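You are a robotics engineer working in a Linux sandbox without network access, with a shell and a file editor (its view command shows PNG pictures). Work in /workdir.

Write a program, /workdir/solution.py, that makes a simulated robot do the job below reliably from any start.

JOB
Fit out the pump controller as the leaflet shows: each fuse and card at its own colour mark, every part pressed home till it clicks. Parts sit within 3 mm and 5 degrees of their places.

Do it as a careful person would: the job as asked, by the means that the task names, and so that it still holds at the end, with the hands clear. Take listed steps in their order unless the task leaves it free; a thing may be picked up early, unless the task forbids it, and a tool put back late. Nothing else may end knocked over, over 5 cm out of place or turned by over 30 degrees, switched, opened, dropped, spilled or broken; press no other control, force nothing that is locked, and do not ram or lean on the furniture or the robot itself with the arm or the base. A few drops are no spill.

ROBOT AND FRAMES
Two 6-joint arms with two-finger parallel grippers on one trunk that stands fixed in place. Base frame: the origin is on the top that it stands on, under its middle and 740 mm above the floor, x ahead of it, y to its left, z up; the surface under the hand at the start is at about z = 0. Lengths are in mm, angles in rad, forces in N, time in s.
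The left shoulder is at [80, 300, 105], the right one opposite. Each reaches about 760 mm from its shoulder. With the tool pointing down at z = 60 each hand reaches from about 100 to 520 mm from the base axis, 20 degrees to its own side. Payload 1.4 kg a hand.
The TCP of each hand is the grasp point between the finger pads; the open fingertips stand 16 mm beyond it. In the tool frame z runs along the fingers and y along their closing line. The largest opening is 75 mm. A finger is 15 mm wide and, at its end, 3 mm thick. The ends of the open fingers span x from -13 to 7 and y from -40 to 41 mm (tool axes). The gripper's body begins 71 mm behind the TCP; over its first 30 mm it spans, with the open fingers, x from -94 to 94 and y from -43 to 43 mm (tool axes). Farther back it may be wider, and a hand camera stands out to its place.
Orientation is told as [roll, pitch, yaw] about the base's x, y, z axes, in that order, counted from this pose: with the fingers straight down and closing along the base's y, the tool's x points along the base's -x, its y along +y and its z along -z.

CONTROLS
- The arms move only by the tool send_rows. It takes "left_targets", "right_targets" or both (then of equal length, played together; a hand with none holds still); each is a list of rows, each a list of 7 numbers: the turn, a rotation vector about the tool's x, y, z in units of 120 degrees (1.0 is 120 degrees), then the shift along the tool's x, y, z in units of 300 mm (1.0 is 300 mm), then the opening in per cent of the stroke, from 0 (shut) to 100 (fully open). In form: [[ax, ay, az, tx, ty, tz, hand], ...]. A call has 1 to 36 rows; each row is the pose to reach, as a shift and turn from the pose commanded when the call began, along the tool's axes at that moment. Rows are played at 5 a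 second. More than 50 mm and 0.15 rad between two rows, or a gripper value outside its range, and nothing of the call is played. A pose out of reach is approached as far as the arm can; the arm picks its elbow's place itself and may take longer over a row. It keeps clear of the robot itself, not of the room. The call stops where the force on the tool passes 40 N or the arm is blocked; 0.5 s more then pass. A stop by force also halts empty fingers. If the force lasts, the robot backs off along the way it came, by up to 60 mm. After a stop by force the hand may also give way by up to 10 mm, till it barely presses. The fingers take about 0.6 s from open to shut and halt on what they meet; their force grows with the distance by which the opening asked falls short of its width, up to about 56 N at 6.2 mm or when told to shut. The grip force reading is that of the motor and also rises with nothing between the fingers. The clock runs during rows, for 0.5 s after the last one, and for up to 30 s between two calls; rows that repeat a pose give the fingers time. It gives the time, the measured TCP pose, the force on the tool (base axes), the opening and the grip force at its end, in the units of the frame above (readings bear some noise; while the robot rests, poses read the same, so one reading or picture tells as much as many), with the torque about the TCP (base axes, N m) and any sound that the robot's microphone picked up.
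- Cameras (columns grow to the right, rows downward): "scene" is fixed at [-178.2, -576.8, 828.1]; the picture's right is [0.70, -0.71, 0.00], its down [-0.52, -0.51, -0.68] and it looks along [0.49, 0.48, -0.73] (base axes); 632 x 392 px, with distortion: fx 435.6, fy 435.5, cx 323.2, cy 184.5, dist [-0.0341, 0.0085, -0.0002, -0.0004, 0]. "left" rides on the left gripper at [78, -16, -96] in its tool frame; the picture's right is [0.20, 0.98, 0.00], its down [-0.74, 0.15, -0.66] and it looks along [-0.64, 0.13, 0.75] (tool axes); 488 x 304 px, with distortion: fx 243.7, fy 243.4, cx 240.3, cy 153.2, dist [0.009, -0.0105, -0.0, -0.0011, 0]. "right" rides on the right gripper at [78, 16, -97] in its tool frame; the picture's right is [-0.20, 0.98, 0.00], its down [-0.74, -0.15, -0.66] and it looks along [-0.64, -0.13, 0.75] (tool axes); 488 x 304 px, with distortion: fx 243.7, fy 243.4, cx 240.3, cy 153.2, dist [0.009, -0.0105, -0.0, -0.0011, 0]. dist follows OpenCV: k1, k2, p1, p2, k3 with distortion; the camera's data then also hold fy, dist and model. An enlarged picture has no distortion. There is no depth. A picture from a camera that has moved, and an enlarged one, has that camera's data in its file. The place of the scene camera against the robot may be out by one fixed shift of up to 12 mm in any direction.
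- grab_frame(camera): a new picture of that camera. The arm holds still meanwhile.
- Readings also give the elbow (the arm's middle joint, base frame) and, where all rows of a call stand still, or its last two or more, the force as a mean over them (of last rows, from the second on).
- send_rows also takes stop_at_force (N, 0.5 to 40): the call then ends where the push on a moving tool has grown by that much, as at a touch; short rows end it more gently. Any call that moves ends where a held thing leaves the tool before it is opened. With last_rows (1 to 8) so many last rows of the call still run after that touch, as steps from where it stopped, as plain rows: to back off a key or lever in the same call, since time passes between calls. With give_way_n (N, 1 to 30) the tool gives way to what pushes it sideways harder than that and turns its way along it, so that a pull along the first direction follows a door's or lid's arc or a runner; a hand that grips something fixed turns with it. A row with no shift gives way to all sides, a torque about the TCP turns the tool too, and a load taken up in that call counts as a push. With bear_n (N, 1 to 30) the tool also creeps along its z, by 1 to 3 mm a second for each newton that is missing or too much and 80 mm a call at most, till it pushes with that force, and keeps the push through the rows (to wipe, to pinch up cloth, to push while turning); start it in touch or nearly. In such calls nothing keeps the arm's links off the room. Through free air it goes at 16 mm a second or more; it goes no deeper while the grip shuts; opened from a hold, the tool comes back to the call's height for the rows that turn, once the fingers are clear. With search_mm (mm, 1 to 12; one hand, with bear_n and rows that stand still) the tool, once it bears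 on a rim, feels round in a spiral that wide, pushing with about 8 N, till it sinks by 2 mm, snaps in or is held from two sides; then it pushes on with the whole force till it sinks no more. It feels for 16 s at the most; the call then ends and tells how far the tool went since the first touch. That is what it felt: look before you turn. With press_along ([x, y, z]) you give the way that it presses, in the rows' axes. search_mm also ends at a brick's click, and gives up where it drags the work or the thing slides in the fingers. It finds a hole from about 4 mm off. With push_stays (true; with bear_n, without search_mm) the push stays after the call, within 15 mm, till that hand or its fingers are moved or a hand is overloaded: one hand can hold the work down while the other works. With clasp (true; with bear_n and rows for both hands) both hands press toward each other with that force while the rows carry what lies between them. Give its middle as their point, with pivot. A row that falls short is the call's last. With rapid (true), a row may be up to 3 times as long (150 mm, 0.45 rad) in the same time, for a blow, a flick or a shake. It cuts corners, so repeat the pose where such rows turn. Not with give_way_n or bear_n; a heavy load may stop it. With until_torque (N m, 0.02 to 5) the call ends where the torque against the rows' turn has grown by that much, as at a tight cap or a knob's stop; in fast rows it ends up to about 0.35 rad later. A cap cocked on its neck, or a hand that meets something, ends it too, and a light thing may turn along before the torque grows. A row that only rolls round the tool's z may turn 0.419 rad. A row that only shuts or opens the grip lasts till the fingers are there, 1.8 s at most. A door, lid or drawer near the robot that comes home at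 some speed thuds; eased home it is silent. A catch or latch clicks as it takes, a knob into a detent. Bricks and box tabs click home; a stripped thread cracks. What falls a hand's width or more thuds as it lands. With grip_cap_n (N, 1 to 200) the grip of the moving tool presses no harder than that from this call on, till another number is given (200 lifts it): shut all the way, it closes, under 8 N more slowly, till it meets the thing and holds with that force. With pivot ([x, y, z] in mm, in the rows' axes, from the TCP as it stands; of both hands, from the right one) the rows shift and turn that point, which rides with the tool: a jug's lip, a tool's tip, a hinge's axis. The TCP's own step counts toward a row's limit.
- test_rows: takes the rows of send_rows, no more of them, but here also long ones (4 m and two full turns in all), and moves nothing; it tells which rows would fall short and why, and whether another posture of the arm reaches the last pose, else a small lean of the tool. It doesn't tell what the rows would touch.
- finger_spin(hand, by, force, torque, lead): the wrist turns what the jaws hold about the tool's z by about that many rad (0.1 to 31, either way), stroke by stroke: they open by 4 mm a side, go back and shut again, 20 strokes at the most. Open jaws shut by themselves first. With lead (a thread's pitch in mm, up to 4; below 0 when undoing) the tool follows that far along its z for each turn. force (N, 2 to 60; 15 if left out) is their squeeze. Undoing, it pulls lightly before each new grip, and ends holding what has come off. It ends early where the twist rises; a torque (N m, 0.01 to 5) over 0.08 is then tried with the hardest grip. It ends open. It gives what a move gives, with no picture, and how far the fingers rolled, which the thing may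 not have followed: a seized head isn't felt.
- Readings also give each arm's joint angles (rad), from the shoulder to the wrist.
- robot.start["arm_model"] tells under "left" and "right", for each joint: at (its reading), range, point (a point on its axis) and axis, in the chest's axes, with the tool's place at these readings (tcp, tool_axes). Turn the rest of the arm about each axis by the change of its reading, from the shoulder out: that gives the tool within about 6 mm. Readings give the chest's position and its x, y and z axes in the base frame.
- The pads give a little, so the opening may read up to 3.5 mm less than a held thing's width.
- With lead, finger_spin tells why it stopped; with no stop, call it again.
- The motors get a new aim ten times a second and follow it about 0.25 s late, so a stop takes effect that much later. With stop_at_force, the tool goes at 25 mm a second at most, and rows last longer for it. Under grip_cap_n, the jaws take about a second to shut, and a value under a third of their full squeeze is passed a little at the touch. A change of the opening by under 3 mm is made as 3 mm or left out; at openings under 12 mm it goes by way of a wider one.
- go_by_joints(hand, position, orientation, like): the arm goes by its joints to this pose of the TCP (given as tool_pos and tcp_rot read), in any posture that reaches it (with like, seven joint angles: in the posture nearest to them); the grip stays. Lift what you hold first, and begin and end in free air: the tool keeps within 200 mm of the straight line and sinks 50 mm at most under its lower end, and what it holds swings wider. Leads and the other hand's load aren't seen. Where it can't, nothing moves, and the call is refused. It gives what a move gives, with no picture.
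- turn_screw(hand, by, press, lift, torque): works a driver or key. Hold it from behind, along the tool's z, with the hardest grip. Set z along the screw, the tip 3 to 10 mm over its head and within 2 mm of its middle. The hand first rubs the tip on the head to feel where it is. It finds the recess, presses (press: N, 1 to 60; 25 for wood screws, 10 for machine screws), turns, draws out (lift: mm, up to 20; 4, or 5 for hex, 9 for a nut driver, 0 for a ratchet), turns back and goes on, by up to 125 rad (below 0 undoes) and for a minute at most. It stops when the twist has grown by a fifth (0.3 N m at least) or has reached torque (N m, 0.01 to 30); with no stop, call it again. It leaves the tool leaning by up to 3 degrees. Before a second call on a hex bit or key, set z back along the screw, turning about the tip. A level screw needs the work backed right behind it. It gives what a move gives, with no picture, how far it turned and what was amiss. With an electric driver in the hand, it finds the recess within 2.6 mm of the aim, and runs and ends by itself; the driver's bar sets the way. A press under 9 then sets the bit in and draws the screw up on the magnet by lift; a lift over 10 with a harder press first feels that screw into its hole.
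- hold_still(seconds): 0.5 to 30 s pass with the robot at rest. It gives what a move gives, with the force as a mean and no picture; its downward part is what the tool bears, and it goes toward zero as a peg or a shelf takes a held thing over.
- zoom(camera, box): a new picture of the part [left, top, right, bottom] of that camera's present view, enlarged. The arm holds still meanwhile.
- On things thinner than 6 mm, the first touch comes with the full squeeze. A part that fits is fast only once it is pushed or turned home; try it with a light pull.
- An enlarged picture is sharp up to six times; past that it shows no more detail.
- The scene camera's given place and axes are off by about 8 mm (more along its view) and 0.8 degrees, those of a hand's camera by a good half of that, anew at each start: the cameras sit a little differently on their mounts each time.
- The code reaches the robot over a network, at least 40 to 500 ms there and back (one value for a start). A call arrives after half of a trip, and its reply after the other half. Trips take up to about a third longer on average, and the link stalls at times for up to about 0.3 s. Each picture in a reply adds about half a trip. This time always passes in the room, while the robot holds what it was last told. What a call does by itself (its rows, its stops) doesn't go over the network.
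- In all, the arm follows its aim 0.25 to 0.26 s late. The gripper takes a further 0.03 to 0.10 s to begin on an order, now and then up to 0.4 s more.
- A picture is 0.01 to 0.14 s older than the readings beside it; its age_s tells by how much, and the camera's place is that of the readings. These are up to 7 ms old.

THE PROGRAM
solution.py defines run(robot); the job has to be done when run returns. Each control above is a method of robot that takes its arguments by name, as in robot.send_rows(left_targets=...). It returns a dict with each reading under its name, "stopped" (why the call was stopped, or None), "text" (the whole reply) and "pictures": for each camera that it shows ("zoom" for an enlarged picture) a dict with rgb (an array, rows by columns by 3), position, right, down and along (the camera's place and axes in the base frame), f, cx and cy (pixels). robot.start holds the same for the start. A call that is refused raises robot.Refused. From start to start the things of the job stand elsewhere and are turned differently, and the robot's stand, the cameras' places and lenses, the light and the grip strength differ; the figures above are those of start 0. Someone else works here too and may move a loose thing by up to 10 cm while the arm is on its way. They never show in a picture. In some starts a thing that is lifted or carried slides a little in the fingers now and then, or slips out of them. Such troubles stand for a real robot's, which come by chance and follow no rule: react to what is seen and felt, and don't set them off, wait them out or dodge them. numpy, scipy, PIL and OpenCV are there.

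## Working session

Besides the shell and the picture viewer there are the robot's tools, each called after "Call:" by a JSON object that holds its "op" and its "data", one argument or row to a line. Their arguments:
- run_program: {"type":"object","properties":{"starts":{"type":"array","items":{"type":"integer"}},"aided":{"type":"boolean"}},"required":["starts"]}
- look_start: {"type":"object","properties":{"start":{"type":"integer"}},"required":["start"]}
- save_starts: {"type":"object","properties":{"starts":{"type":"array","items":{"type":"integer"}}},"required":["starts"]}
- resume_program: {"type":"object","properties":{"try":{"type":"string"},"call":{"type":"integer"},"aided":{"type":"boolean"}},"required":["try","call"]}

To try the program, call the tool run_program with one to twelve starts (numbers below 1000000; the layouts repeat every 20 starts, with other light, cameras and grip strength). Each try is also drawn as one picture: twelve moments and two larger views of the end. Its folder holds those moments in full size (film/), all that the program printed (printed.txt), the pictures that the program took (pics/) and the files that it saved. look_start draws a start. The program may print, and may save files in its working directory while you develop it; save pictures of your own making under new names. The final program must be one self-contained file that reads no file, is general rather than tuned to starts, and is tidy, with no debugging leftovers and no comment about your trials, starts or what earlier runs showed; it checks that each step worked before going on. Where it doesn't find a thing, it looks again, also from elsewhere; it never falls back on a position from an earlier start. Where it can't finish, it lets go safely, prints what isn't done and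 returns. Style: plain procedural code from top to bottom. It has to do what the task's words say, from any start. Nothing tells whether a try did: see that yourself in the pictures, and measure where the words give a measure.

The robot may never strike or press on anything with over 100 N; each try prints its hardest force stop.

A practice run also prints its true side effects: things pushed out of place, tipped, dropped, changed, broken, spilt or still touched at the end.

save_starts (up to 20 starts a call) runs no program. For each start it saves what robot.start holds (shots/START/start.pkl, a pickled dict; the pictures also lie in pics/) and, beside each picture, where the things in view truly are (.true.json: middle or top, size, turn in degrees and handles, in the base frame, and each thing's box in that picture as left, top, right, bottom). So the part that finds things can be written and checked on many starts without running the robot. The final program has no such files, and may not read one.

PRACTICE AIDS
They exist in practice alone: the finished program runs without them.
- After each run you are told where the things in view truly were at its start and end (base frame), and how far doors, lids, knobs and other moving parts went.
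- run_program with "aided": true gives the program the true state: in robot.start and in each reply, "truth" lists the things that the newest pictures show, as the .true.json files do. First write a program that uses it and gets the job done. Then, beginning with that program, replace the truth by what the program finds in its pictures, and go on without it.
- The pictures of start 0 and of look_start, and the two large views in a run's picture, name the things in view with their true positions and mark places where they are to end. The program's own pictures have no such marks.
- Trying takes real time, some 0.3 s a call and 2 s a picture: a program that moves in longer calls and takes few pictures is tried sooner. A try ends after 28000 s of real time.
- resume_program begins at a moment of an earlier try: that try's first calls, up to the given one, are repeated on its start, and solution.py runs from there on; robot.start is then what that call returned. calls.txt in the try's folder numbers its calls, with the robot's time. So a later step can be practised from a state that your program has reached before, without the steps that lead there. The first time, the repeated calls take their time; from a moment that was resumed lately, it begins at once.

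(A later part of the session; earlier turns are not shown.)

```bash
cd /workdir && for s in 18 7 8; do echo "== $s"; grep -v " fix \| mount " runs/012_start$s/notes.txt | cut -c1-210 | grep -v STOPPED | grep -v " steal " | head -150; done
```

```text
== 18
  28   66.1 p12 ymat -150
  37   89.2 p16 found wireless 0.37 0.50 [-0.    0.05  1.  ]
  37   89.2 p16 grasp left 1.00 25.00 0.51 [-1.   0.  16.6] [-0. -1. -0.] [-0.  0. -1.]
  39   96.8 p17 again 0.63 0.27 1.71 10.47
  43  104.6 p17 at grasp [ 0.01  0.    0.   -0.7  -0.12 -0.27]
  44  105.9 p17 shut 24.10 50.80
  46  108.0 p18 in hand 0.23 192 [-0.19 -3.23 -0.11] [ 0.03  0.37 -1.1 ] 0.20
  50  113.3 p20 in hand 0.23 188 [ 0.74  2.17 -0.7 ] [-0.1   0.43  0.21] 0.31
  54  121.7 p20 hover rot [-0.12 -0.06 -0.55] pos [-0.76 -0.6  10.27]
  55  139.4 p20 SEARCH wireless (0, 0, 0) 2 18s rot [-0.59 -1.54 -0.48] pos [ 1.44 -1.56  4.95] [-1.1, 1.6, 9.8] 24.10 None [0.2, 0.0, 0.0] 
  56  140.6 p20 reset rot [-0.3  -1.6  -0.24] pos [ 1.86 -0.16  7.77] [0.3, -1.6, 0.7] 24.10 None None : the force on the tool changed by as much as was asked; the c
  57  142.8 p20 pulled rot [-0.19 -1.54 -0.29] pos [ 1.67  0.41 18.47] [-0.5, -0.1, 0.4] 24.10 None None 
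  60  144.2 p22 in hand 0.23 184 [ 0.2  -0.67  0.12] [-0.19 -0.09  0.14] 0.38
  64  152.6 p22 hover rot [ 0.02 -0.09  0.36] pos [ 0.64 -0.07 11.07]
  65  170.3 p22 SEARCH wireless (0.8, 0, 0) 2 18s rot [-0.26 -1.29  0.38] pos [ 1.54 -1.15  4.12] [-2.7, 4.7, 8.9] 23.80 None [0.2, 0.0, -0.1] 
  66  171.5 p22 reset rot [-0.09 -1.69  0.39] pos [1.88 0.07 7.86] [0.8, -2.3, 1.3] 23.80 None None : the force on the tool changed by as much as was asked; the c
  67  173.8 p22 pulled rot [ 0.02 -1.58  0.39] pos [ 1.68  0.65 18.37] [-0.3, 1.3, -1.0] 23.80 None None 
  70  175.1 p24 in hand 0.27 184 [ 1.01  2.22 -0.57] [-0.39  0.05  0.39] 0.58
  74  183.9 p24 hover rot [-0.17 -0.1  -0.18] pos [ 0.41 -1.45 10.45]
  75  201.8 p24 SEARCH wireless (0, -1.5, 0) 3 18s rot [-1.45 -1.92  0.  ] pos [ 2.11 -2.24  3.93] [-2.5, 4.7, 7.9] 23.80 None [0.2, 0.0, 0.1] 
  76  202.9 p24 reset rot [-1.28 -2.15 -0.  ] pos [ 2.08 -0.91  6.86] [1.3, -0.2, 1.2] 23.80 None None : the force on the tool changed by as much as was asked; the c
  77  205.2 p24 pulled rot [-1.16 -2.14 -0.11] pos [ 1.78 -1.04 18.47] [-0.3, 1.5, -0.8] 23.80 None None 
  80  206.7 p26 in hand 0.29 185 [ 0.61  1.57 -0.59] [-0.4  -0.17 -0.2 ] 0.67
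  84  215.1 p26 hover rot [ 0.08 -0.02  2.19] pos [-0.4   0.33 11.94]
  85  233.5 p26 SEARCH wireless (0, 0, 2) 2 18s rot [-2.19 -2.2   2.48] pos [ 2.01 -0.4   4.82] [-1.8, 2.0, 10.0] 24.10 None [0.2, -0.2, -0.4] 
  86  234.6 p26 reset rot [-2.02 -2.37  2.58] pos [1.96 1.03 7.74] [-0.1, -0.5, 0.1] 24.10 None None : the force on the tool changed by as much as was asked; the c
  87  236.9 p26 pulled rot [-1.74 -2.19  2.53] pos [ 1.39  2.26 16.36] [0.9, -0.5, -1.2] 24.10 None None 
  90  238.4 p28 in hand 0.29 185 [ 0.12  0.47 -0.24] [ 0.09 -0.05 -0.04] 0.63
  94  246.8 p28 hover rot [ 0.02  0.06 -0.12] pos [-0.77 -0.86 11.77]
  95  265.1 p28 SEARCH wireless (0, 0, 0) 1 18s rot [-1.99 -0.75  0.17] pos [ 0.71 -1.73  2.83] [-2.2, 2.6, 10.8] 24.10 None [1.2, -1.1, -2.3] 
  96  266.3 p28 reset rot [-2.11 -0.98  0.22] pos [ 0.99 -1.69  4.64] [-0.4, 0.3, -0.2] 24.10 None None : the force on the tool changed by as much as was asked; the c
  97  267.7 p28 open rot [-2.17 -0.98  0.23] pos [ 1.31 -1.61  3.74] [0.1, -0.3, 0.3] 31.00 None None 
  99  269.6 p29 RESULT wireless 0.31 [-1.43 -4.25 -1.65] [ 0.66 -0.57  1.29]
 101  272.4 p30 found processor 2.32 0.47 [0.   0.03 1.  ]
 101  272.4 p30 grasp left 0.86 38.00 0.74 [ 1.   -1.6  22.89] [0. 1. 0.] [ 0.  0. -1.]
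 103  276.3 p31 again 2.01 0.34 1.25 2.41
 107  283.5 p31 at grasp [-0.    0.    0.   -0.39  0.72 -0.66]
 108  284.8 p31 shut 37.00 51.00
 110  286.8 p32 in hand 0.50 268 [-1.11 -0.74  0.4 ] [-2.35  0.5   1.33] 2.54
 114  293.2 p34 in hand 0.53 288 [-0.2   0.23 -0.13] [0.05 0.02 0.01] 1.72
 118  301.7 p34 hover rot [-0.11 -0.28  0.02] pos [ 0.2  -1.4  12.85]
 119  319.4 p34 SEARCH processor (0, 0, 0) 2 18s rot [ 0.96 -0.15  0.12] pos [-0.86 -1.36  2.26] [3.0, -0.8, 12.0] 37.00 None [-0.2, 0.1, -2.8] 
 120  320.5 p34 reset rot [ 0.97 -0.26  0.06] pos [-0.31 -0.27  3.29] [0.0, 0.8, 1.2] 37.00 None None : the force on the tool changed by as much as was asked; the c
 121  322.9 p34 pulled rot [2.04 0.26 0.1 ] pos [-1.32  0.93  4.23] [-4.9, 8.3, -8.7] 37.00 None None 
 124  324.2 p36 in hand 0.49 276 [ 0.15 -1.24 -0.17] [-0.16  0.   -0.16] 1.34
 125  327.0 p36 hover rot [-1.99 -0.71 -0.23] pos [ 2.77 -1.6  32.01]
 126  345.9 p36 SEARCH processor (0.8, 0, 0) 2 19s rot [-3.59 -0.38 -0.05] pos [ 1.47 -5.65  7.52] [0.5, 2.6, 10.1] 37.00 None [0.0, -0.4, 0.3] 
 127  347.1 p36 reset rot [-3.48 -0.21  0.07] pos [ 0.65 -3.91 10.35] [1.0, 0.8, 0.5] 37.00 None None : the force on the tool changed by as much as was asked; the c
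 128  349.4 p36 pulled rot [-3.42 -0.1   0.07] pos [ 0.39 -3.71 20.85] [1.2, 0.8, -0.1] 37.00 None None 
 131  350.9 p38 in hand 0.52 287 [-0.39  0.46 -0.09] [ 0.06  0.07 -0.01] 1.81
 135  359.6 p38 hover rot [ 0.   -0.04 -0.06] pos [-0.91 -2.03 11.98]
 136  377.9 p38 SEARCH processor (0, -1.5, 0) 3 18s rot [-3.77 -0.88 -0.4 ] pos [ 0.3  -4.6   4.31] [-1.2, 2.4, 8.5] 37.00 None [0.0, -0.2, -1.0] 
 137  379.0 p38 reset rot [-4.28 -0.66 -0.15] pos [ 0.16 -5.49  6.99] [0.6, -1.2, -0.4] 37.00 None None : the force on the tool changed by as much as was asked; the c
 138  381.3 p38 pulled rot [-3.71 -0.33 -0.14] pos [-0.96 -3.23 17.04] [0.9, -1.7, 0.1] 37.00 None None 
 141  382.9 p40 in hand 0.51 290 [-0.02 -0.36 -0.21] [-0.02  0.01 -0.08] 1.88
 145  391.7 p40 hover rot [0.22 0.01 1.96] pos [-0.25  1.3   9.33]
 146  409.4 p40 SEARCH processor (0, 0, 2) 2 18s rot [-1.37 -0.28  1.1 ] pos [ 0.18 -0.76  2.65] [1.5, 1.8, 10.3] 37.00 None [-0.2, 0.1, -3.2] 
 147  410.5 p40 reset rot [-1.54 -0.05  1.11] pos [ 0.14 -0.47  4.25] [0.4, 0.1, 0.9] 37.00 None None : the force on the tool changed by as much as was asked; the c
 148  412.9 p40 pulled rot [-0.64  0.3   1.08] pos [0.16 1.12 5.28] [-3.1, 3.7, -7.2] 37.00 None None 
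 151  414.2 p42 in hand 0.53 288 [-0.03  0.05 -0.02] [-0.03 -0.    0.03] 1.83
 155  422.8 p42 hover rot [ 0.07 -0.15  0.29] pos [-0.12 -0.33  7.91]
 156  440.3 p42 SEARCH processor (0, 0, 0) 1 18s rot [ 0.47 -0.32  0.39] pos [-0.68 -1.48  1.8 ] [-0.1, 1.5, 11.0] 37.00 None [-0.2, 0.0, -2.6] 
 157  441.4 p42 reset rot [ 0.53 -0.43  0.39] pos [-0.03 -0.35  3.63] [1.1, 0.0, 0.4] 37.00 None None : the force on the tool changed by as much as was asked; the c
 158  442.9 p42 open rot [ 0.53 -0.43  0.39] pos [-0.03 -0.45  3.73] [-0.1, 0.5, 0.0] 43.90 None None 
 160  444.9 p43 RESULT processor 0.56 [ 0.73 -1.39  0.44] [0.11 0.04 3.21]
 162  448.3 p44 found relay 1.88 0.39 [ 0.18 -0.04 -0.98]
 162  448.3 p44 grasp right 1.45 25.50 0.96 [ 0.   -2.33 17.12] [-1. -0. -0.] [ 0.  0. -1.]
 165  459.4 p45 again 2.20 0.46 0.87 0.75
 168  465.3 p45 at grasp [ 0.   -0.   -0.    0.8  -0.42 -0.13]
 169  466.6 p45 shut 25.10 51.10
 171  468.7 p46 in hand 0.52 144 [-0.05  1.76  0.05] [ 0.34 -0.08  1.25] 2.59
 175  472.8 p48 in hand 0.47 144 [ 0.05 -0.02  0.07] [-0.09 -0.06  0.1 ] 1.25
 179  481.4 p48 hover rot [-0.04 -0.14  0.24] pos [-0.07  0.44 15.85]
 180  499.5 p48 SEARCH relay (0, 0, 0) 2 18s rot [-0.03 -0.19 -0.67] pos [ 0.67 -0.21  0.09] [-2.7, 0.8, 9.1] 25.10 None [0.1, 0.1, -4.7] 
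 181  500.7 p48 reset rot [-0.14 -0.19 -0.56] pos [ 0.07 -0.26  0.78] [0.0, 0.4, -0.2] 25.10 None None ): the force on the tool changed by as much as was asked; the 
 182  503.0 p48 pulled rot [-0.52  0.78 -0.53] pos [-1.07 -0.71  1.88] [1.0, -0.5, -8.4] 25.10 None None 
 185  504.3 p50 in hand 0.46 126 [-0.15 -0.01 -0.12] [-0.05  0.06  0.01] 1.16
 189  512.7 p50 hover rot [ 0.14 -0.16  0.37] pos [-0.    0.76 15.67]
 190  532.0 p50 SEARCH relay (0.8, 0, 0) 2 19s rot [ 0.21 -2.54 -0.63] pos [ 4.32 -0.08  4.18] [-4.8, 1.1, 9.7] 25.10 None [0.4, 0.1, -3.1] 
 191  533.2 p50 reset rot [ 0.22 -2.43 -0.4 ] pos [3.45 0.13 4.87] [-0.1, 0.2, -0.5] 25.10 None None ): the force on the tool changed by as much as was asked; the 
 192  535.5 p50 pulled rot [-0.05 -1.57 -0.31] pos [2.17 0.14 6.37] [-1.5, -1.4, -7.8] 25.10 None None 
 195  536.7 p52 in hand 0.48 144 [ 0.37 -0.03 -0.03] [ 0.04 -0.06  0.07] 1.38
 199  545.0 p52 hover rot [ 0.29 -0.35  0.4 ] pos [ 1.49 -1.53 15.92]
 200  562.5 p52 SEARCH relay (0, -1.5, 0) 3 18s rot [-1.02 -0.79  0.5 ] pos [ 1.38 -3.41 10.96] [-1.0, 1.7, 11.4] 25.10 None [0.6, -0.2, -0.1] 
 201  563.7 p52 reset rot [-1.42 -0.62  0.61] pos [-0.3  -4.49 12.92] [0.4, 0.0, 0.5] 25.10 None None ): the force on the tool changed by as much as was asked; the 
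 202  566.0 p52 pulled rot [-1.42 -0.5   0.56] pos [ 0.59 -3.69 23.59] [0.6, 0.3, -1.2] 25.10 None None 
 205  567.3 p54 in hand 0.44 144 [-0.    0.1   0.09] [-0.03 -0.02  0.05] 1.20
 209  575.7 p54 hover rot [-0.23 -0.12  2.09] pos [ 0.16 -0.1  15.33]
 210  593.4 p54 SEARCH relay (0, 0, 2) 2 18s rot [-1.31 -2.61  1.22] pos [ 1.47  0.28 10.93] [-1.2, -1.0, 8.6] 25.10 None [0.0, -0.1, 0.1] 
 211  594.5 p54 reset rot [-1.82 -2.55  1.23] pos [ 0.96 -2.65 13.2 ] [0.3, 0.0, -0.1] 25.10 None None ): the force on the tool changed by as much as was asked; the 
 212  596.8 p54 pulled rot [-1.82 -2.38  1.23] pos [ 1.62 -1.74 24.26] [0.2, 0.7, -0.1] 25.10 None None 
 215  598.3 p56 in hand 0.45 144 [-0.2   0.01 -0.  ] [ 0.01  0.05 -0.05] 1.16
 219  606.6 p56 hover rot [-0.1   0.19  0.05] pos [-0.57 -0.33 13.88]
 220  624.1 p56 SEARCH relay (0, 0, 0) 1 18s rot [-1.45 -2.33 -1.06] pos [ 0.76 -0.29 11.05] [-4.0, -2.1, 9.2] 25.10 None [-0.1, 0.0, 0.1] 
 221  625.2 p56 reset rot [-2.02 -2.38 -0.77] pos [ 0.27 -3.04 13.12] [-1.0, 0.4, 0.8] 25.10 None None ): the force on the tool changed by as much as was asked; the 
 222  626.5 p56 open rot [-1.45 -2.45 -0.72] pos [ 1.4  -1.37 12.36] [1.6, 0.5, 0.7] 31.00 None None 
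 224  628.5 p57 RESULT relay 0.29 [-0.61 -2.81 -0.73] [ 1.14 -0.67  1.41]
 226  632.0 p58 found cooler 1.72 0.52 [-0.02  0.17  0.99]
 226  632.0 p58 grasp left 1.10 38.05 0.95 [ 1.88  0.   20.98] [-0. -1. -0.] [-0.  0. -1.]
 229  640.8 p59 again 1.82 0.33 1.22 7.94
 233  648.7 p59 at grasp [ 0.01  0.   -0.   -0.76 -0.07  0.41]
 234  650.0 p59 shut 37.00 50.90
 236  652.1 p60 in hand 0.27 314 [-0.32  2.17  0.08] [ 0.91  0.19 -1.95] 1.39
 240  657.7 p62 in hand 0.29 309 [-0.16  0.69  0.08] [0.67 0.19 0.46] 1.65
 244  666.2 p62 hover rot [-0.45 -0.05  0.04] pos [-0.11 -0.15  9.42]
 245  675.6 p62 SEARCH cooler (0, 0, 0) 2 9s rot [-0.85  0.18  0.06] pos [ 1.45 -2.51  6.97] [2.6, -3.1, 3.9] 37.00 snap [-1.7, 2.7, -2.7] : it sank and bears again, or is held from two sides; the comm
 246  677.9 p62 pulled rot [-0.3   0.7   0.03] pos [-0.49 -0.09 34.8 ] [-0.9, 1.0, -0.8] 37.00 None None 
 249  679.4 p64 in hand 0.26 324 [-0.23 -0.42 -0.51] [1.89 0.04 0.13] 1.05
 253  688.3 p64 hover rot [ 0.15  0.13 -0.09] pos [-0.18  0.18 10.88]
 254  706.4 p64 SEARCH cooler (0.8, 0, 0) 2 18s rot [ 1.62  0.57 -0.84] pos [0.77 1.85 5.63] [-1.0, 1.8, 9.3] 37.00 None [-0.1, -0.1, 0.2] 
 255  707.6 p64 reset rot [ 1.51  0.46 -0.49] pos [ 0.94 -0.15  8.37] [2.2, -2.6, 1.4] 37.00 None None : the force on the tool changed by as much as was asked; the c
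 256  709.9 p64 pulled rot [ 1.5   0.47 -0.49] pos [ 0.96  0.2  19.67] [-0.9, 0.8, -0.9] 37.00 None None 
 259  711.2 p66 in hand 0.23 310 [-0.31  2.51 -1.03] [ 1.61 -0.03 -0.12] 0.51
 263  719.9 p66 hover rot [-0.28 -0.09 -0.11] pos [ 1.06 -1.33  9.25]
 264  737.5 p66 SEARCH cooler (0, -1.5, 0) 3 18s rot [ 1.31  0.2  -1.21] pos [-1.1  -0.47  5.1 ] [-2.2, 1.7, 9.5] 37.00 None [-0.2, 0.1, 0.3] 
 265  738.6 p66 reset rot [ 1.3  -0.14 -1.15] pos [ 0.86 -1.32  7.74] [-0.3, -1.1, 0.4] 37.00 None None : the force on the tool changed by as much as was asked; the c
 266  740.9 p66 pulled rot [ 1.29 -0.14 -1.16] pos [ 0.59 -1.08 19.34] [-1.2, 1.9, -1.5] 37.00 None None 
 269  742.4 p68 in hand 0.23 302 [-0.24  0.53 -0.33] [0.04 0.02 0.01] 0.52
 273  750.9 p68 hover rot [-0.24 -0.08  2.07] pos [0.36 0.03 9.26]
 274  768.6 p68 SEARCH cooler (0, 0, 2) 2 18s rot [0.66 0.06 0.79] pos [0.35 1.3  5.01] [0.7, 0.7, 10.4] 37.00 None [-0.1, -0.1, 0.2] 
 275  769.9 p68 reset rot [ 0.55 -0.1   1.03] pos [ 0.94 -0.59  7.76] [0.5, 0.1, 0.5] 37.00 None None : the force on the tool changed by as much as was asked; the c
 276  772.1 p68 pulled rot [ 0.55 -0.1   1.08] pos [ 0.46 -0.34 19.06] [-1.3, 0.9, -0.6] 37.00 None None 
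 279  773.6 p70 in hand 0.23 302 [-0.18  1.59 -0.03] [0.49 0.17 0.11] 0.26
 283  782.4 p70 hover rot [-0.12  0.04 -0.07] pos [ 0.04 -0.88  8.95]
 284  799.9 p70 SEARCH cooler (0, 0, 0) 1 18s rot [ 0.9   0.05 -1.21] pos [-0.6  -1.04  4.83] [-1.0, 1.4, 9.4] 37.00 None [-0.1, 0.0, 0.2] 
 285  801.0 p70 reset rot [ 0.67 -0.12 -1.19] pos [ 0.19 -2.6   7.47] [0.8, 0.4, 0.4] 37.00 None None : the force on the tool changed by as much as was asked; the c
 286  802.6 p70 open rot [ 0.79 -0.12 -1.2 ] pos [-0.01 -2.06  7.36] [0.0, 0.1, 0.6] 43.90 None None 
 288  804.5 p71 RESULT cooler 0.50 [-0.52 16.18 -1.  ] [-4.02 -1.28  3.33]
 288  804.5 p71 cpu 21.77 wall 2391.03 MB 334.00
== 7
  28   61.1 p12 ymat -50
  37   84.7 p16 found wireless 0.72 0.50 [-0.01  0.01  1.  ]
  37   84.7 p16 grasp left 0.52 25.00 0.47 [ 9.8  0.  16.6] [0. 1. 0.] [ 0.  0. -1.]
  39   90.8 p17 again 0.66 0.35 1.12 3.10
  43   97.7 p17 at grasp [-0.    0.    0.   -0.15 -0.61  0.39]
  44   98.9 p17 shut 23.90 52.20
  46  101.0 p18 in hand 0.38 212 [ 0.61 -4.9  -0.47] [ 0.5   0.47 -2.14] 0.45
  50  106.1 p20 in hand 0.32 217 [0.03 2.96 0.31] [ 0.84 -0.18 -0.1 ] 1.28
  54  114.2 p20 hover rot [ 0.22 -0.03  0.08] pos [-0.28  0.2  11.39]
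  55  132.1 p20 SEARCH wireless (0, 0, 0) 2 18s rot [-0.43  0.87  0.44] pos [-1.55 -0.4   3.19] [-1.6, 2.3, 9.2] 23.90 None [0.0, 0.1, -3.1] 
  56  133.1 p20 reset rot [-0.83  0.98  0.63] pos [-2.13  0.41  5.26] [-1.0, 1.1, -0.1] 23.90 None None : the force on the tool changed by as much as was asked; the c
  57  135.3 p20 pulled rot [-0.71  0.98  0.74] pos [-0.94 -0.12 18.57] [2.1, -3.1, 0.9] 23.90 None None 
  60  136.5 p22 in hand 0.32 218 [0.17 0.54 0.17] [ 0.16 -0.07 -0.23] 1.27
  64  144.5 p22 hover rot [-0.17  0.41  0.11] pos [-0.06 -0.26 11.06]
  65  162.2 p22 SEARCH wireless (0.8, 0, 0) 2 18s rot [-0.79  0.35 -0.11] pos [-0.13 -1.63  8.37] [1.6, 1.4, 10.1] 23.90 None [0.0, 0.0, -0.5] 
  66  163.2 p22 reset rot [-0.79  0.41 -0.17] pos [-0.78  0.02 11.41] [0.0, 0.5, 0.1] 23.90 None None : the force on the tool changed by as much as was asked; the c
  67  165.4 p22 pulled rot [-0.79  0.41 -0.17] pos [-0.06 -0.98 23.59] [-2.0, 2.0, -0.6] 23.90 None None 
  70  166.7 p24 in hand 0.32 218 [-0.23  0.23  0.28] [ 0.15 -0.08 -0.22] 1.21
  74  174.8 p24 hover rot [ 0.41  0.18 -0.29] pos [-1.27 -0.14  9.02]
  75  192.8 p24 SEARCH wireless (0, -1.5, 0) 3 18s rot [-0.29  1.01 -0.85] pos [-2.15 -0.36  3.52] [0.5, -0.1, 10.0] 23.90 None [0.1, -0.1, -2.7] 
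  76  193.9 p24 reset rot [-0.35  1.18 -0.74] pos [-2.41 -0.03  4.76] [0.1, -1.0, 0.6] 23.90 None None : the force on the tool changed by as much as was asked; the c
  77  196.1 p24 pulled rot [-0.18  1.3  -0.8 ] pos [-2.02 -0.69 17.26] [-1.4, 2.0, -1.8] 23.90 None None 
< truncated lines 154-182 >
...e (0, -1.5, 0) 3 18s rot [-0.47 -0.53 -0.58] pos [ 2.09 -1.51  5.26] [-3.8, -0.3, 10.8] 4.20 None [0.2, 0.3, 0.1] 
 140  358.4 p38 reset rot [-0.87 -0.62 -0.45] pos [ 1.65 -2.34  8.12] [0.7, 0.0, 1.1] 4.20 None None ): the force on the tool changed by as much as was asked; the 
 141  360.6 p38 pulled rot [-1.09 -0.39 -0.33] pos [ 0.99 -2.29 19.49] [-0.8, -1.3, -1.7] 4.20 None None 
 144  361.9 p40 in hand 0.52 11 [-0.01 -0.08  0.  ] [-0.01 -0.   -0.  ] 1.77
 148  370.0 p40 hover rot [-0.01 -0.2   2.34] pos [-0.25 -0.05  9.56]
 149  389.2 p40 SEARCH yellow fuse (0, 0, 2) 2 19s rot [ 1.79 -0.39  1.  ] pos [ 1.21  0.3  -0.04] [1.3, 2.5, 2.7] 4.20 snap [0.0, 0.6, -6.6] ): it sank and bears again, or is held from two sides; the com
 150  391.4 p40 pulled rot [1.82 0.01 1.06] pos [-1.68 -2.32 27.07] [-2.8, -3.7, -2.5] 4.20 pop None 
 153  392.7 p42 in hand 0.47 11 [-0.01  0.05  0.01] [-0. -0. -0.] 2.12
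 157  400.7 p42 hover rot [-0.22  0.18  0.06] pos [-0.11 -0.98  9.6 ]
 158  411.2 p42 SEARCH yellow fuse (0, 0, 0) 1 10s rot [ 0.63 -0.83 -0.19] pos [ 0.74 -0.3   0.24] [0.0, 1.3, 0.6] 4.20 snap [-0.2, 0.3, -5.7] ): the force on the tool passed its limit at 40 N (the reading
 159  412.7 p42 open rot [ 0.85 -0.96 -0.2 ] pos [1.16 0.37 0.4 ] [0.4, 0.7, 1.8] 11.20 None None 
 161  414.5 p43 RESULT yellow fuse 0.67 [ 0.16 -1.56 -0.22] [ 0.16 -1.55  1.  ]
 163  417.2 p44 found red card 2.85 0.71 [-0.04 -0.    1.  ]
 163  417.2 p44 grasp left 1.37 10.90 0.92 [ 0.    7.07 26.7 ] [1. 0. 0.] [ 0. -0. -1.]
 166  427.0 p45 again 2.69 0.43 1.54 2.48
 170  434.5 p45 at grasp [ 0.   -0.   -0.   -0.88 -1.44  0.89]
 171  435.8 p45 shut 10.40 51.70
 173  437.8 p46 in hand 0.31 42 [-0.14  0.9   0.38] [0.11 0.1  0.09] 2.06
 177  441.3 p48 in hand 0.39 43 [-0.65 -0.1   0.06] [0.07 0.24 0.01] 2.18
 181  449.3 p48 hover rot [-0.27 -0.07  0.01] pos [ 0.39  0.14 11.36]
 182  465.4 p48 SEARCH red card (0, 0, 0) 2 16s rot [ 0.15 -1.07 -0.1 ] pos [0.5  1.61 0.3 ] [-0.6, -0.6, 0.3] 10.40 snap [0.2, 0.0, -5.9] : it sank and bears again, or is held from two sides; the comm
 183  467.7 p48 pulled rot [ 1.34  0.91 -0.13] pos [-0.54  1.86  3.92] [-2.5, 2.0, -10.9] 10.40 None None 
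 186  468.9 p50 in hand 0.43 41 [ 0.61  0.04 -0.15] [-0.12 -0.09  0.07] 2.27
 190  476.8 p50 hover rot [ 0.11 -0.09  0.03] pos [ 0.41 -0.53 15.04]
 191  483.9 p50 SEARCH red card (0.8, 0, 0) 2 7s rot [-0.02 -2.88 -0.1 ] pos [0.62 1.23 0.45] [0.1, 0.1, -0.2] 10.40 snap [-0.9, 0.2, -5.8] : it sank and bears again, or is held from two sides; the comm
 192  486.4 p50 pulled rot [ 0.99 -0.76 -0.03] pos [-1.09  0.65  4.57] [6.5, -4.4, -8.4] 10.40 None None 
 195  487.6 p52 in hand 0.44 42 [ 0.67  0.05 -0.14] [ 0.02 -0.06  0.07] 2.25
 199  495.5 p52 hover rot [-0.06 -0.11  0.23] pos [ 0.27 -2.26 12.93]
 200  513.4 p52 SEARCH red card (0, -1.5, 0) 3 18s rot [-0.29  0.17  1.2 ] pos [ 2.09 -1.99  6.69] [-1.3, -1.4, 13.2] 10.40 None [0.2, 0.0, 0.0] 
 201  514.5 p52 reset rot [-0.19  0.51  1.32] pos [-0.5  -1.63  9.77] [-0.4, -0.3, 0.0] 10.40 None None : the force on the tool changed by as much as was asked; the c
 202  516.7 p52 pulled rot [-0.3   0.29  1.32] pos [ 0.76 -2.45 21.69] [-0.5, 0.2, -0.4] 10.40 None None 
 205  517.9 p54 in hand 0.44 42 [ 0.32 -0.02 -0.13] [-0.   -0.    0.05] 2.25
 209  525.9 p54 hover rot [-0.12 -0.16  1.96] pos [-0.23 -1.25 12.88]
 210  532.6 p54 SEARCH red card (0, 0, 2) 2 7s rot [-0.62 -2.56  0.36] pos [0.27 1.02 0.52] [0.2, 0.1, -0.3] 10.40 snap [-1.8, 0.8, -7.4] : it sank and bears again, or is held from two sides; the comm
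 211  534.9 p54 pulled rot [-0.15 -1.36  0.24] pos [-0.47  0.13 18.5 ] [3.9, -3.4, -0.7] 10.40 pop None 
 214  536.1 p56 in hand 0.45 42 [ 0.47  0.08 -0.06] [-0.03 -0.03  0.03] 2.09
 218  544.2 p56 hover rot [0.18 0.   0.29] pos [-1.41  0.72  8.81]
 219  548.9 p56 SEARCH red card (0, 0, 0) 1 5s rot [-0.68 -3.39  0.24] pos [0.39 1.21 0.54] [-0.3, 0.0, -0.9] 10.40 snap [-1.3, 0.0, -5.9] : it sank and bears again, or is held from two sides; the comm
 220  550.4 p56 open rot [-0.92 -3.06  0.24] pos [-0.39  0.26  0.27] [-1.0, 0.4, -0.9] 17.40 None None 
 222  552.2 p57 RESULT red card 0.50 [-0.86  0.51  0.11] [-0.47  0.43  0.4 ]
 222  552.2 p57 cpu 15.47 wall 1463.14 MB 350.76
== 8
  28   62.8 p12 ymat -50
  37   88.4 p16 found converter 2.58 0.63 [ 0.02 -0.05  1.  ]
  37   88.4 p16 grasp left 1.10 31.80 0.95 [-2.31  0.   18.64] [0. 1. 0.] [ 0.26  0.   -0.97]
  39   94.0 p17 again 1.88 0.47 2.35 6.96
  43  101.4 p17 at grasp [-0.   -0.   -0.    0.45 -0.73 -0.21]
  44  102.7 p17 shut 30.90 55.10
  46  104.7 p18 in hand 0.31 166 [ 0.2  -2.27 -0.12] [-0.12  0.29 -1.61] 0.84
  50  109.2 p20 in hand 0.35 165 [0.02 0.23 0.02] [ 0.31 -0.02 -0.32] 0.86
  54  117.3 p20 hover rot [ 0.17 -0.18  0.18] pos [ 0.09  0.19 10.68]
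  55  135.0 p20 SEARCH converter (0, 0, 0) 2 18s rot [ 1.5 -1.8 -0.2] pos [ 1.15 -1.32  1.55] [-1.4, 3.1, 10.6] 30.90 None [1.6, -0.5, -4.0] 
  56  136.1 p20 reset rot [ 1.52 -2.02 -0.32] pos [ 1.52 -0.74  3.76] [0.9, -0.3, 0.0] 30.90 None None : the force on the tool changed by as much as was asked; the c
  57  138.4 p20 pulled rot [ 2.08 -1.45 -0.29] pos [ 1.82 -0.17  5.02] [-3.8, 3.3, -6.4] 30.90 None None 
  60  139.7 p22 in hand 0.35 160 [-0.12  0.19 -0.02] [ 0.13  0.02 -0.14] 0.79
  61  142.2 p22 hover rot [-2.12 -0.36 -0.02] pos [-2.2  -0.29 34.16]
  62  161.1 p22 SEARCH converter (0.8, 0, 0) 2 19s rot [-3.26 -1.26  0.48] pos [-0.04 -3.15  7.48] [-2.7, 2.2, 8.4] 30.90 None [0.5, -0.3, 0.1] 
  63  162.2 p22 reset rot [-2.08 -0.24  0.06] pos [-3.15  1.12  8.29] [-1.2, 1.4, -0.8] 30.90 None None : the force on the tool changed by as much as was asked; the c
  64  164.4 p22 pulled rot [-1.83  0.15 -0.04] pos [-1.13  2.5  18.96] [0.3, -0.5, -1.5] 30.90 None None 
  67  165.7 p24 in hand 0.34 165 [-0.03 -0.42  0.01] [-0.1  -0.   -0.08] 0.85
  71  173.8 p24 hover rot [ 0.11 -0.32 -0.12] pos [ 0.34 -2.31 12.96]
  72  191.7 p24 SEARCH converter (0, -1.5, 0) 3 18s rot [-1.26 -1.9   0.31] pos [ 1.74 -1.36  7.81] [-0.4, -2.1, 10.3] 30.90 None [-0.1, -0.3, -0.4] 
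  73  192.7 p24 reset rot [-1.17 -1.71  0.12] pos [ 0.81 -0.67 10.33] [0.3, -1.3, 1.4] 30.90 None None : the force on the tool changed by as much as was asked; the c
  74  194.9 p24 pulled rot [-1.02 -1.48  0.39] pos [ 0.48  1.   20.09] [0.0, -0.8, -1.0] 30.90 None None 
  77  196.2 p26 in hand 0.34 165 [ 0.04  0.05 -0.02] [ 0.05 -0.02 -0.06] 0.85
  81  204.4 p26 hover rot [-0.17 -0.06  1.71] pos [-0.05 -0.03 12.23]
  82  222.5 p26 SEARCH converter (0, 0, 2) 2 18s rot [ 1.27 -2.02  0.69] pos [ 2.12 -0.05  3.34] [-3.3, 3.3, 9.6] 30.90 None [1.8, -0.2, -2.6] 
  83  223.5 p26 reset rot [ 1.27 -2.06  0.58] pos [2.65 0.19 5.55] [0.0, -0.3, 0.6] 30.90 None None : the force on the tool changed by as much as was asked; the c
  84  225.8 p26 pulled rot [ 1.73 -1.63  0.69] pos [ 1.58  1.35 15.46] [-4.8, 4.8, -2.2] 30.90 None None 
  87  227.1 p28 in hand 0.35 164 [-0.08  0.32 -0.01] [0.04 0.   0.  ] 0.91
  91  235.2 p28 hover rot [-0.13 -0.05  0.1 ] pos [-0.53 -0.55  9.15]
  92  252.9 p28 SEARCH converter (0, 0, 0) 1 18s rot [ 0.77 -2.04 -0.34] pos [ 0.39 -1.21  1.02] [0.5, 1.7, 12.2] 30.90 None [0.3, -0.4, -4.0] 
  93  253.9 p28 reset rot [ 0.67 -2.15 -0.37] pos [ 1.04 -0.51  3.3 ] [-0.2, -0.4, 1.1] 30.90 None None : the force on the tool changed by as much as was asked; the c
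  94  255.4 p28 open rot [ 0.66 -2.04 -0.36] pos [ 0.57 -0.45  0.9 ] [0.2, -0.6, 0.9] 37.80 None None 
  96  257.2 p29 RESULT converter 0.25 [-0.44  1.53 -0.43] [-0.26 -1.07 -0.57]
  98  259.9 p30 found processor 2.65 0.60 [-0.01  0.02  1.  ]
  98  259.9 p30 grasp left 0.86 38.00 0.74 [ 1.   -1.6  22.89] [0. 1. 0.] [ 0.  0. -1.]
 100  266.0 p31 again 2.63 0.54 0.58 0.92
 104  272.8 p31 at grasp [-0.   -0.    0.   -0.39  0.33 -0.3 ]
 105  274.1 p31 shut 36.80 54.40
 107  276.1 p32 in hand 0.55 295 [ 0.17  0.05 -0.29] [0.47 0.33 0.46] 2.57
 111  281.4 p34 in hand 0.58 299 [0.06 0.21 0.  ] [0.01 0.03 0.06] 1.63
 114  287.8 p34 hover rot [-0.07 -0.05  0.27] pos [-0.25 -0.02 10.95]
 115  305.5 p34 SEARCH processor (0, 0, 0) 1 18s rot [ 0.97 -0.12  0.11] pos [-2.46 -1.54  1.78] [2.1, 2.2, 10.5] 36.80 None [-0.2, -0.3, -3.3] 
 116  306.5 p34 reset rot [ 1.14 -0.21  0.11] pos [-1.72 -0.38  3.15] [0.8, 0.3, 0.7] 36.80 None None : the force on the tool changed by as much as was asked; the c
 117  307.9 p34 open rot [ 1.15 -0.21  0.11] pos [-1.81 -0.58  3.14] [-0.3, 1.0, -0.1] 43.90 None None 
 119  309.9 p35 RESULT processor 0.59 [ 1.52 -0.61  0.51] [ 0.1  -0.34  2.75]
 121  312.7 p36 found relay 2.01 0.45 [-0.06  0.05 -1.  ]
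 121  312.7 p36 grasp right 1.45 25.50 0.96 [ 0.   -2.33 17.12] [-1. -0. -0.] [ 0.  0. -1.]
 124  322.6 p37 again 2.35 0.48 0.42 1.27
 128  330.2 p37 at grasp [ 0.   -0.   -0.    0.96 -0.81 -0.2 ]
 129  331.4 p37 shut 25.20 55.20
 131  333.5 p38 in hand 0.47 137 [1.25 1.66 0.69] [0.72 0.19 0.7 ] 2.30
 135  337.5 p40 in hand 0.48 134 [ 0.15 -0.01  0.23] [-0.14 -0.04  0.21] 1.68
 139  345.7 p40 hover rot [-0.03 -0.04  0.  ] pos [ 0.05 -1.32 13.81]
 140  363.3 p40 SEARCH relay (0, 0, 0) 2 18s rot [-0.37 -1.86  0.41] pos [ 1.26 -0.96  8.6 ] [0.5, -0.2, 10.6] 25.20 None [0.2, 0.0, -0.1] 
 141  364.4 p40 reset rot [-0.77 -1.98  0.29] pos [-0.14 -3.42 12.13] [-1.6, -0.1, -0.3] 25.20 None None ): the force on the tool changed by as much as was asked; the 
 142  366.6 p40 pulled rot [-0.66 -2.03  0.4 ] pos [ 1.66 -1.6  23.32] [-0.9, -0.1, -0.7] 25.20 None None 
 145  367.9 p42 in hand 0.50 134 [ 0.    0.12 -0.13] [0.02 0.03 0.  ] 1.68
 149  376.1 p42 hover rot [-0.27 -0.21  0.12] pos [ 0.88 -0.85 13.41]
 150  393.8 p42 SEARCH relay (0.8, 0, 0) 2 18s rot [-0.38 -2.86 -0.56] pos [ 1.81 -1.25  8.68] [-1.2, -0.8, 9.0] 25.00 None [0.0, -0.1, 0.0] 
 151  394.9 p42 reset rot [-0.78 -3.02 -0.39] pos [ 1.21 -3.2  11.53] [0.0, -0.1, 0.5] 25.00 None None ): the force on the tool changed by as much as was asked; the 
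 152  397.1 p42 pulled rot [-0.67 -3.02 -0.39] pos [ 1.91 -2.38 23.71] [-0.8, -1.7, -0.9] 25.00 None None 
 155  398.6 p44 in hand 0.49 134 [-0.05  0.08 -0.08] [-0.   -0.    0.01] 1.74
 159  406.8 p44 hover rot [-0.17  0.1  -0.15] pos [-0.4  -1.54 14.63]
 160  424.5 p44 SEARCH relay (0, -1.5, 0) 3 18s rot [-0.8  -0.97  0.41] pos [ 1.27 -0.98  8.24] [-2.8, -1.7, 10.4] 25.00 None [0.3, 0.1, -0.1] 
 161  425.6 p44 reset rot [-1.3  -1.1   0.07] pos [ 0.19 -2.38 11.27] [1.0, -0.4, 0.8] 25.00 None None ): the force on the tool changed by as much as was asked; the 
 162  427.8 p44 pulled rot [-1.36 -0.92  0.3 ] pos [ 0.51 -2.58 21.26] [-1.3, -1.9, -0.5] 25.00 None None 
 165  429.1 p46 in hand 0.47 134 [ 0.03 -0.04  0.03] [ 0.   -0.03 -0.03] 1.66
 169  437.3 p46 hover rot [ 0.08 -0.08  1.93] pos [-0.69 -0.33 14.6 ]
 170  446.8 p46 SEARCH relay (0, 0, 2) 2 10s rot [ 0.33 -1.3  -1.59] pos [0.04 0.45 2.75] [-0.7, -1.0, -0.8] 25.00 None [-0.6, -0.1, -5.5] ): it sank and bears again, or is held from two sides; the com
 171  449.4 p46 more rot [ 0.81 -3.46 -1.41] pos [ 0.28  1.26 -3.1 ] [-0.6, 1.4, 20.7] 25.00 snap None 
 172  450.5 p46 reset rot [ 0.7  -3.68 -1.37] pos [-0.01  0.53 -0.36] [0.4, -0.8, 0.8] 25.00 None None ): the force on the tool changed by as much as was asked; the 
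 173  452.7 p46 pulled rot [ 0.14 -2.32 -1.32] pos [-1.98 -0.06  5.97] [-3.5, -4.4, -12.0] 25.00 None None 
 176  454.0 p48 in hand 0.52 127 [-0.08  0.05 -0.08] [ 0.    0.04 -0.02] 1.46
 180  462.3 p48 hover rot [-0.03 -0.08  0.06] pos [-0.7   0.51 16.38]
 181  479.6 p48 SEARCH relay (0, 0, 0) 1 17s rot [ 0.74 -5.8  -0.42] pos [ 9.28 -0.06 11.25] [-4.7, -3.5, 8.2] 25.00 pop [5.1, -2.3, 2.0] 
 182  480.6 p48 reset rot [ 0.36 -4.82  0.35] pos [ 5.64 -1.9  12.35] [-5.2, -3.6, -1.5] 25.00 None None ): the force on the tool changed by as much as was asked; the 
 183  482.0 p48 open rot [ 0.64 -4.68  0.64] pos [ 8.63  0.5  12.41] [-1.5, 0.0, 0.0] 31.10 None None 
 185  483.9 p49 RESULT relay 0.23 [-2.86 -2.22  0.43] [ 1.21 -1.12  1.36]
 187  487.4 p50 found cooler 2.38 0.61 [-0.    0.01  1.  ]
 187  487.4 p50 grasp left 1.27 21.90 0.86 [ 0.   -1.   19.48] [1. 0. 0.] [ 0. -0. -1.]
 190  495.5 p51 again 2.23 0.62 0.34 0.39
 194  502.8 p51 at grasp [ 0.   -0.    0.    0.07 -0.31  1.54]
 195  504.0 p51 shut 21.00 55.00
 197  506.1 p52 in hand 0.70 272 [-0.13 -0.72  0.16] [-0.78  0.1   0.05] 2.30
 201  510.1 p54 in hand 0.73 275 [-0.18  0.09 -0.07] [ 0.09 -0.06 -0.1 ] 2.40
 205  518.5 p54 hover rot [-0.19 -0.29 -0.14] pos [ 0.98 -0.68  8.82]
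 206  533.1 p54 SEARCH cooler (0, 0, 0) 2 15s rot [-0.5  -1.31 -0.34] pos [ 0.34 -0.57 -0.28] [0.3, -0.1, 1.2] 21.00 snap, snap [-0.4, 0.1, -3.5] : it sank and bears again, or is held from two sides; the comm
 207  535.3 p54 pulled rot [-0.51 -0.56 -0.24] pos [-1.42  0.36 25.99] [0.4, 0.6, -1.4] 21.00 pop None 
 210  536.6 p56 in hand 0.70 275 [-0.    0.08 -0.15] [-0.03 -0.06  0.02] 2.33
 214  544.7 p56 hover rot [ 0.09  0.08 -0.19] pos [ 0.59  0.06 10.45]
 215  562.4 p56 SEARCH cooler (0.8, 0, 0) 2 18s rot [-0.36 -1.26 -0.79] pos [ 0.98 -0.77  4.93] [1.3, 0.3, 9.8] 21.00 None [0.4, 0.1, -0.3] 
 216  563.5 p56 reset rot [-0.17 -1.54 -0.44] pos [1.68 0.87 7.6 ] [0.4, -0.5, 0.4] 21.00 None None : the force on the tool changed by as much as was asked; the c
 217  565.7 p56 pulled rot [ 0.1  -1.35 -0.45] pos [ 1.1   1.88 18.3 ] [0.8, 0.7, -0.6] 21.00 None None 
 220  567.0 p58 in hand 0.70 275 [ 0.06  0.01 -0.05] [ 0.02  0.03 -0.03] 2.26
 224  575.2 p58 hover rot [0.12 0.26 0.08] pos [-0.27 -0.41  8.25]
 225  592.9 p58 SEARCH cooler (0, -1.5, 0) 3 18s rot [-1.41 -0.52  0.8 ] pos [0.99 0.18 0.46] [-3.3, 1.8, 9.9] 21.00 None [-0.2, 0.0, -3.8] 
 226  593.7 p58 reset rot [-1.42 -0.4   0.68] pos [0.64 0.14 1.74] [-0.3, -0.6, 0.7] 21.00 None None : the force on the tool changed by as much as was asked; the c
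 227  596.0 p58 pulled rot [-0.79  0.18  0.66] pos [0.44 0.91 2.57] [-3.5, 4.5, -8.6] 21.00 None None 
 230  597.3 p60 in hand 0.70 275 [ 0.02  0.08 -0.04] [-0.   -0.01 -0.01] 2.45
 231  599.9 p60 hover rot [-0.8  -1.13  2.39] pos [ 0.7   2.86 22.89]
 232  618.3 p60 SEARCH cooler (0, 0, 2) 2 18s rot [-0.58 -1.51  2.  ] pos [ 1.47 -0.59  5.06] [1.6, -1.5, 11.9] 21.00 None [0.7, -0.2, 0.0] 
 233  619.4 p60 reset rot [-0.15 -1.88  2.05] pos [2.04 1.13 7.88] [0.4, -0.8, 0.0] 21.00 None None : the force on the tool changed by as much as was asked; the c
 234  621.6 p60 pulled rot [ 0.11 -1.62  1.98] pos [ 1.23  2.05 17.18] [0.1, -0.3, -0.6] 21.00 None None 
 237  622.9 p62 in hand 0.70 275 [0.17 0.16 0.02] [ 0.03  0.1  -0.03] 2.26
 241  630.9 p62 hover rot [ 0.02  0.05 -0.09] pos [-0.1  -1.37 10.03]
 242  638.6 p62 SEARCH cooler (0, 0, 0) 1 8s rot [-0.01 -1.09  0.4 ] pos [-0.06 -1.01 -0.43] [0.4, -0.4, 1.7] 21.00 snap [-0.4, 0.3, -5.6] : it sank and bears again, or is held from two sides; the comm
 243  640.0 p62 open rot [-0.01 -1.09  0.29] pos [-0.16 -1.11 -0.83] [0.9, -0.1, 0.6] 27.90 None None 
 245  641.9 p63 RESULT cooler 0.72 [ 0.58 -1.62  0.3 ] [-0.1  -0.77  0.24]
 245  641.9 p63 cpu 19.59 wall 1623.94 MB 341.60
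```

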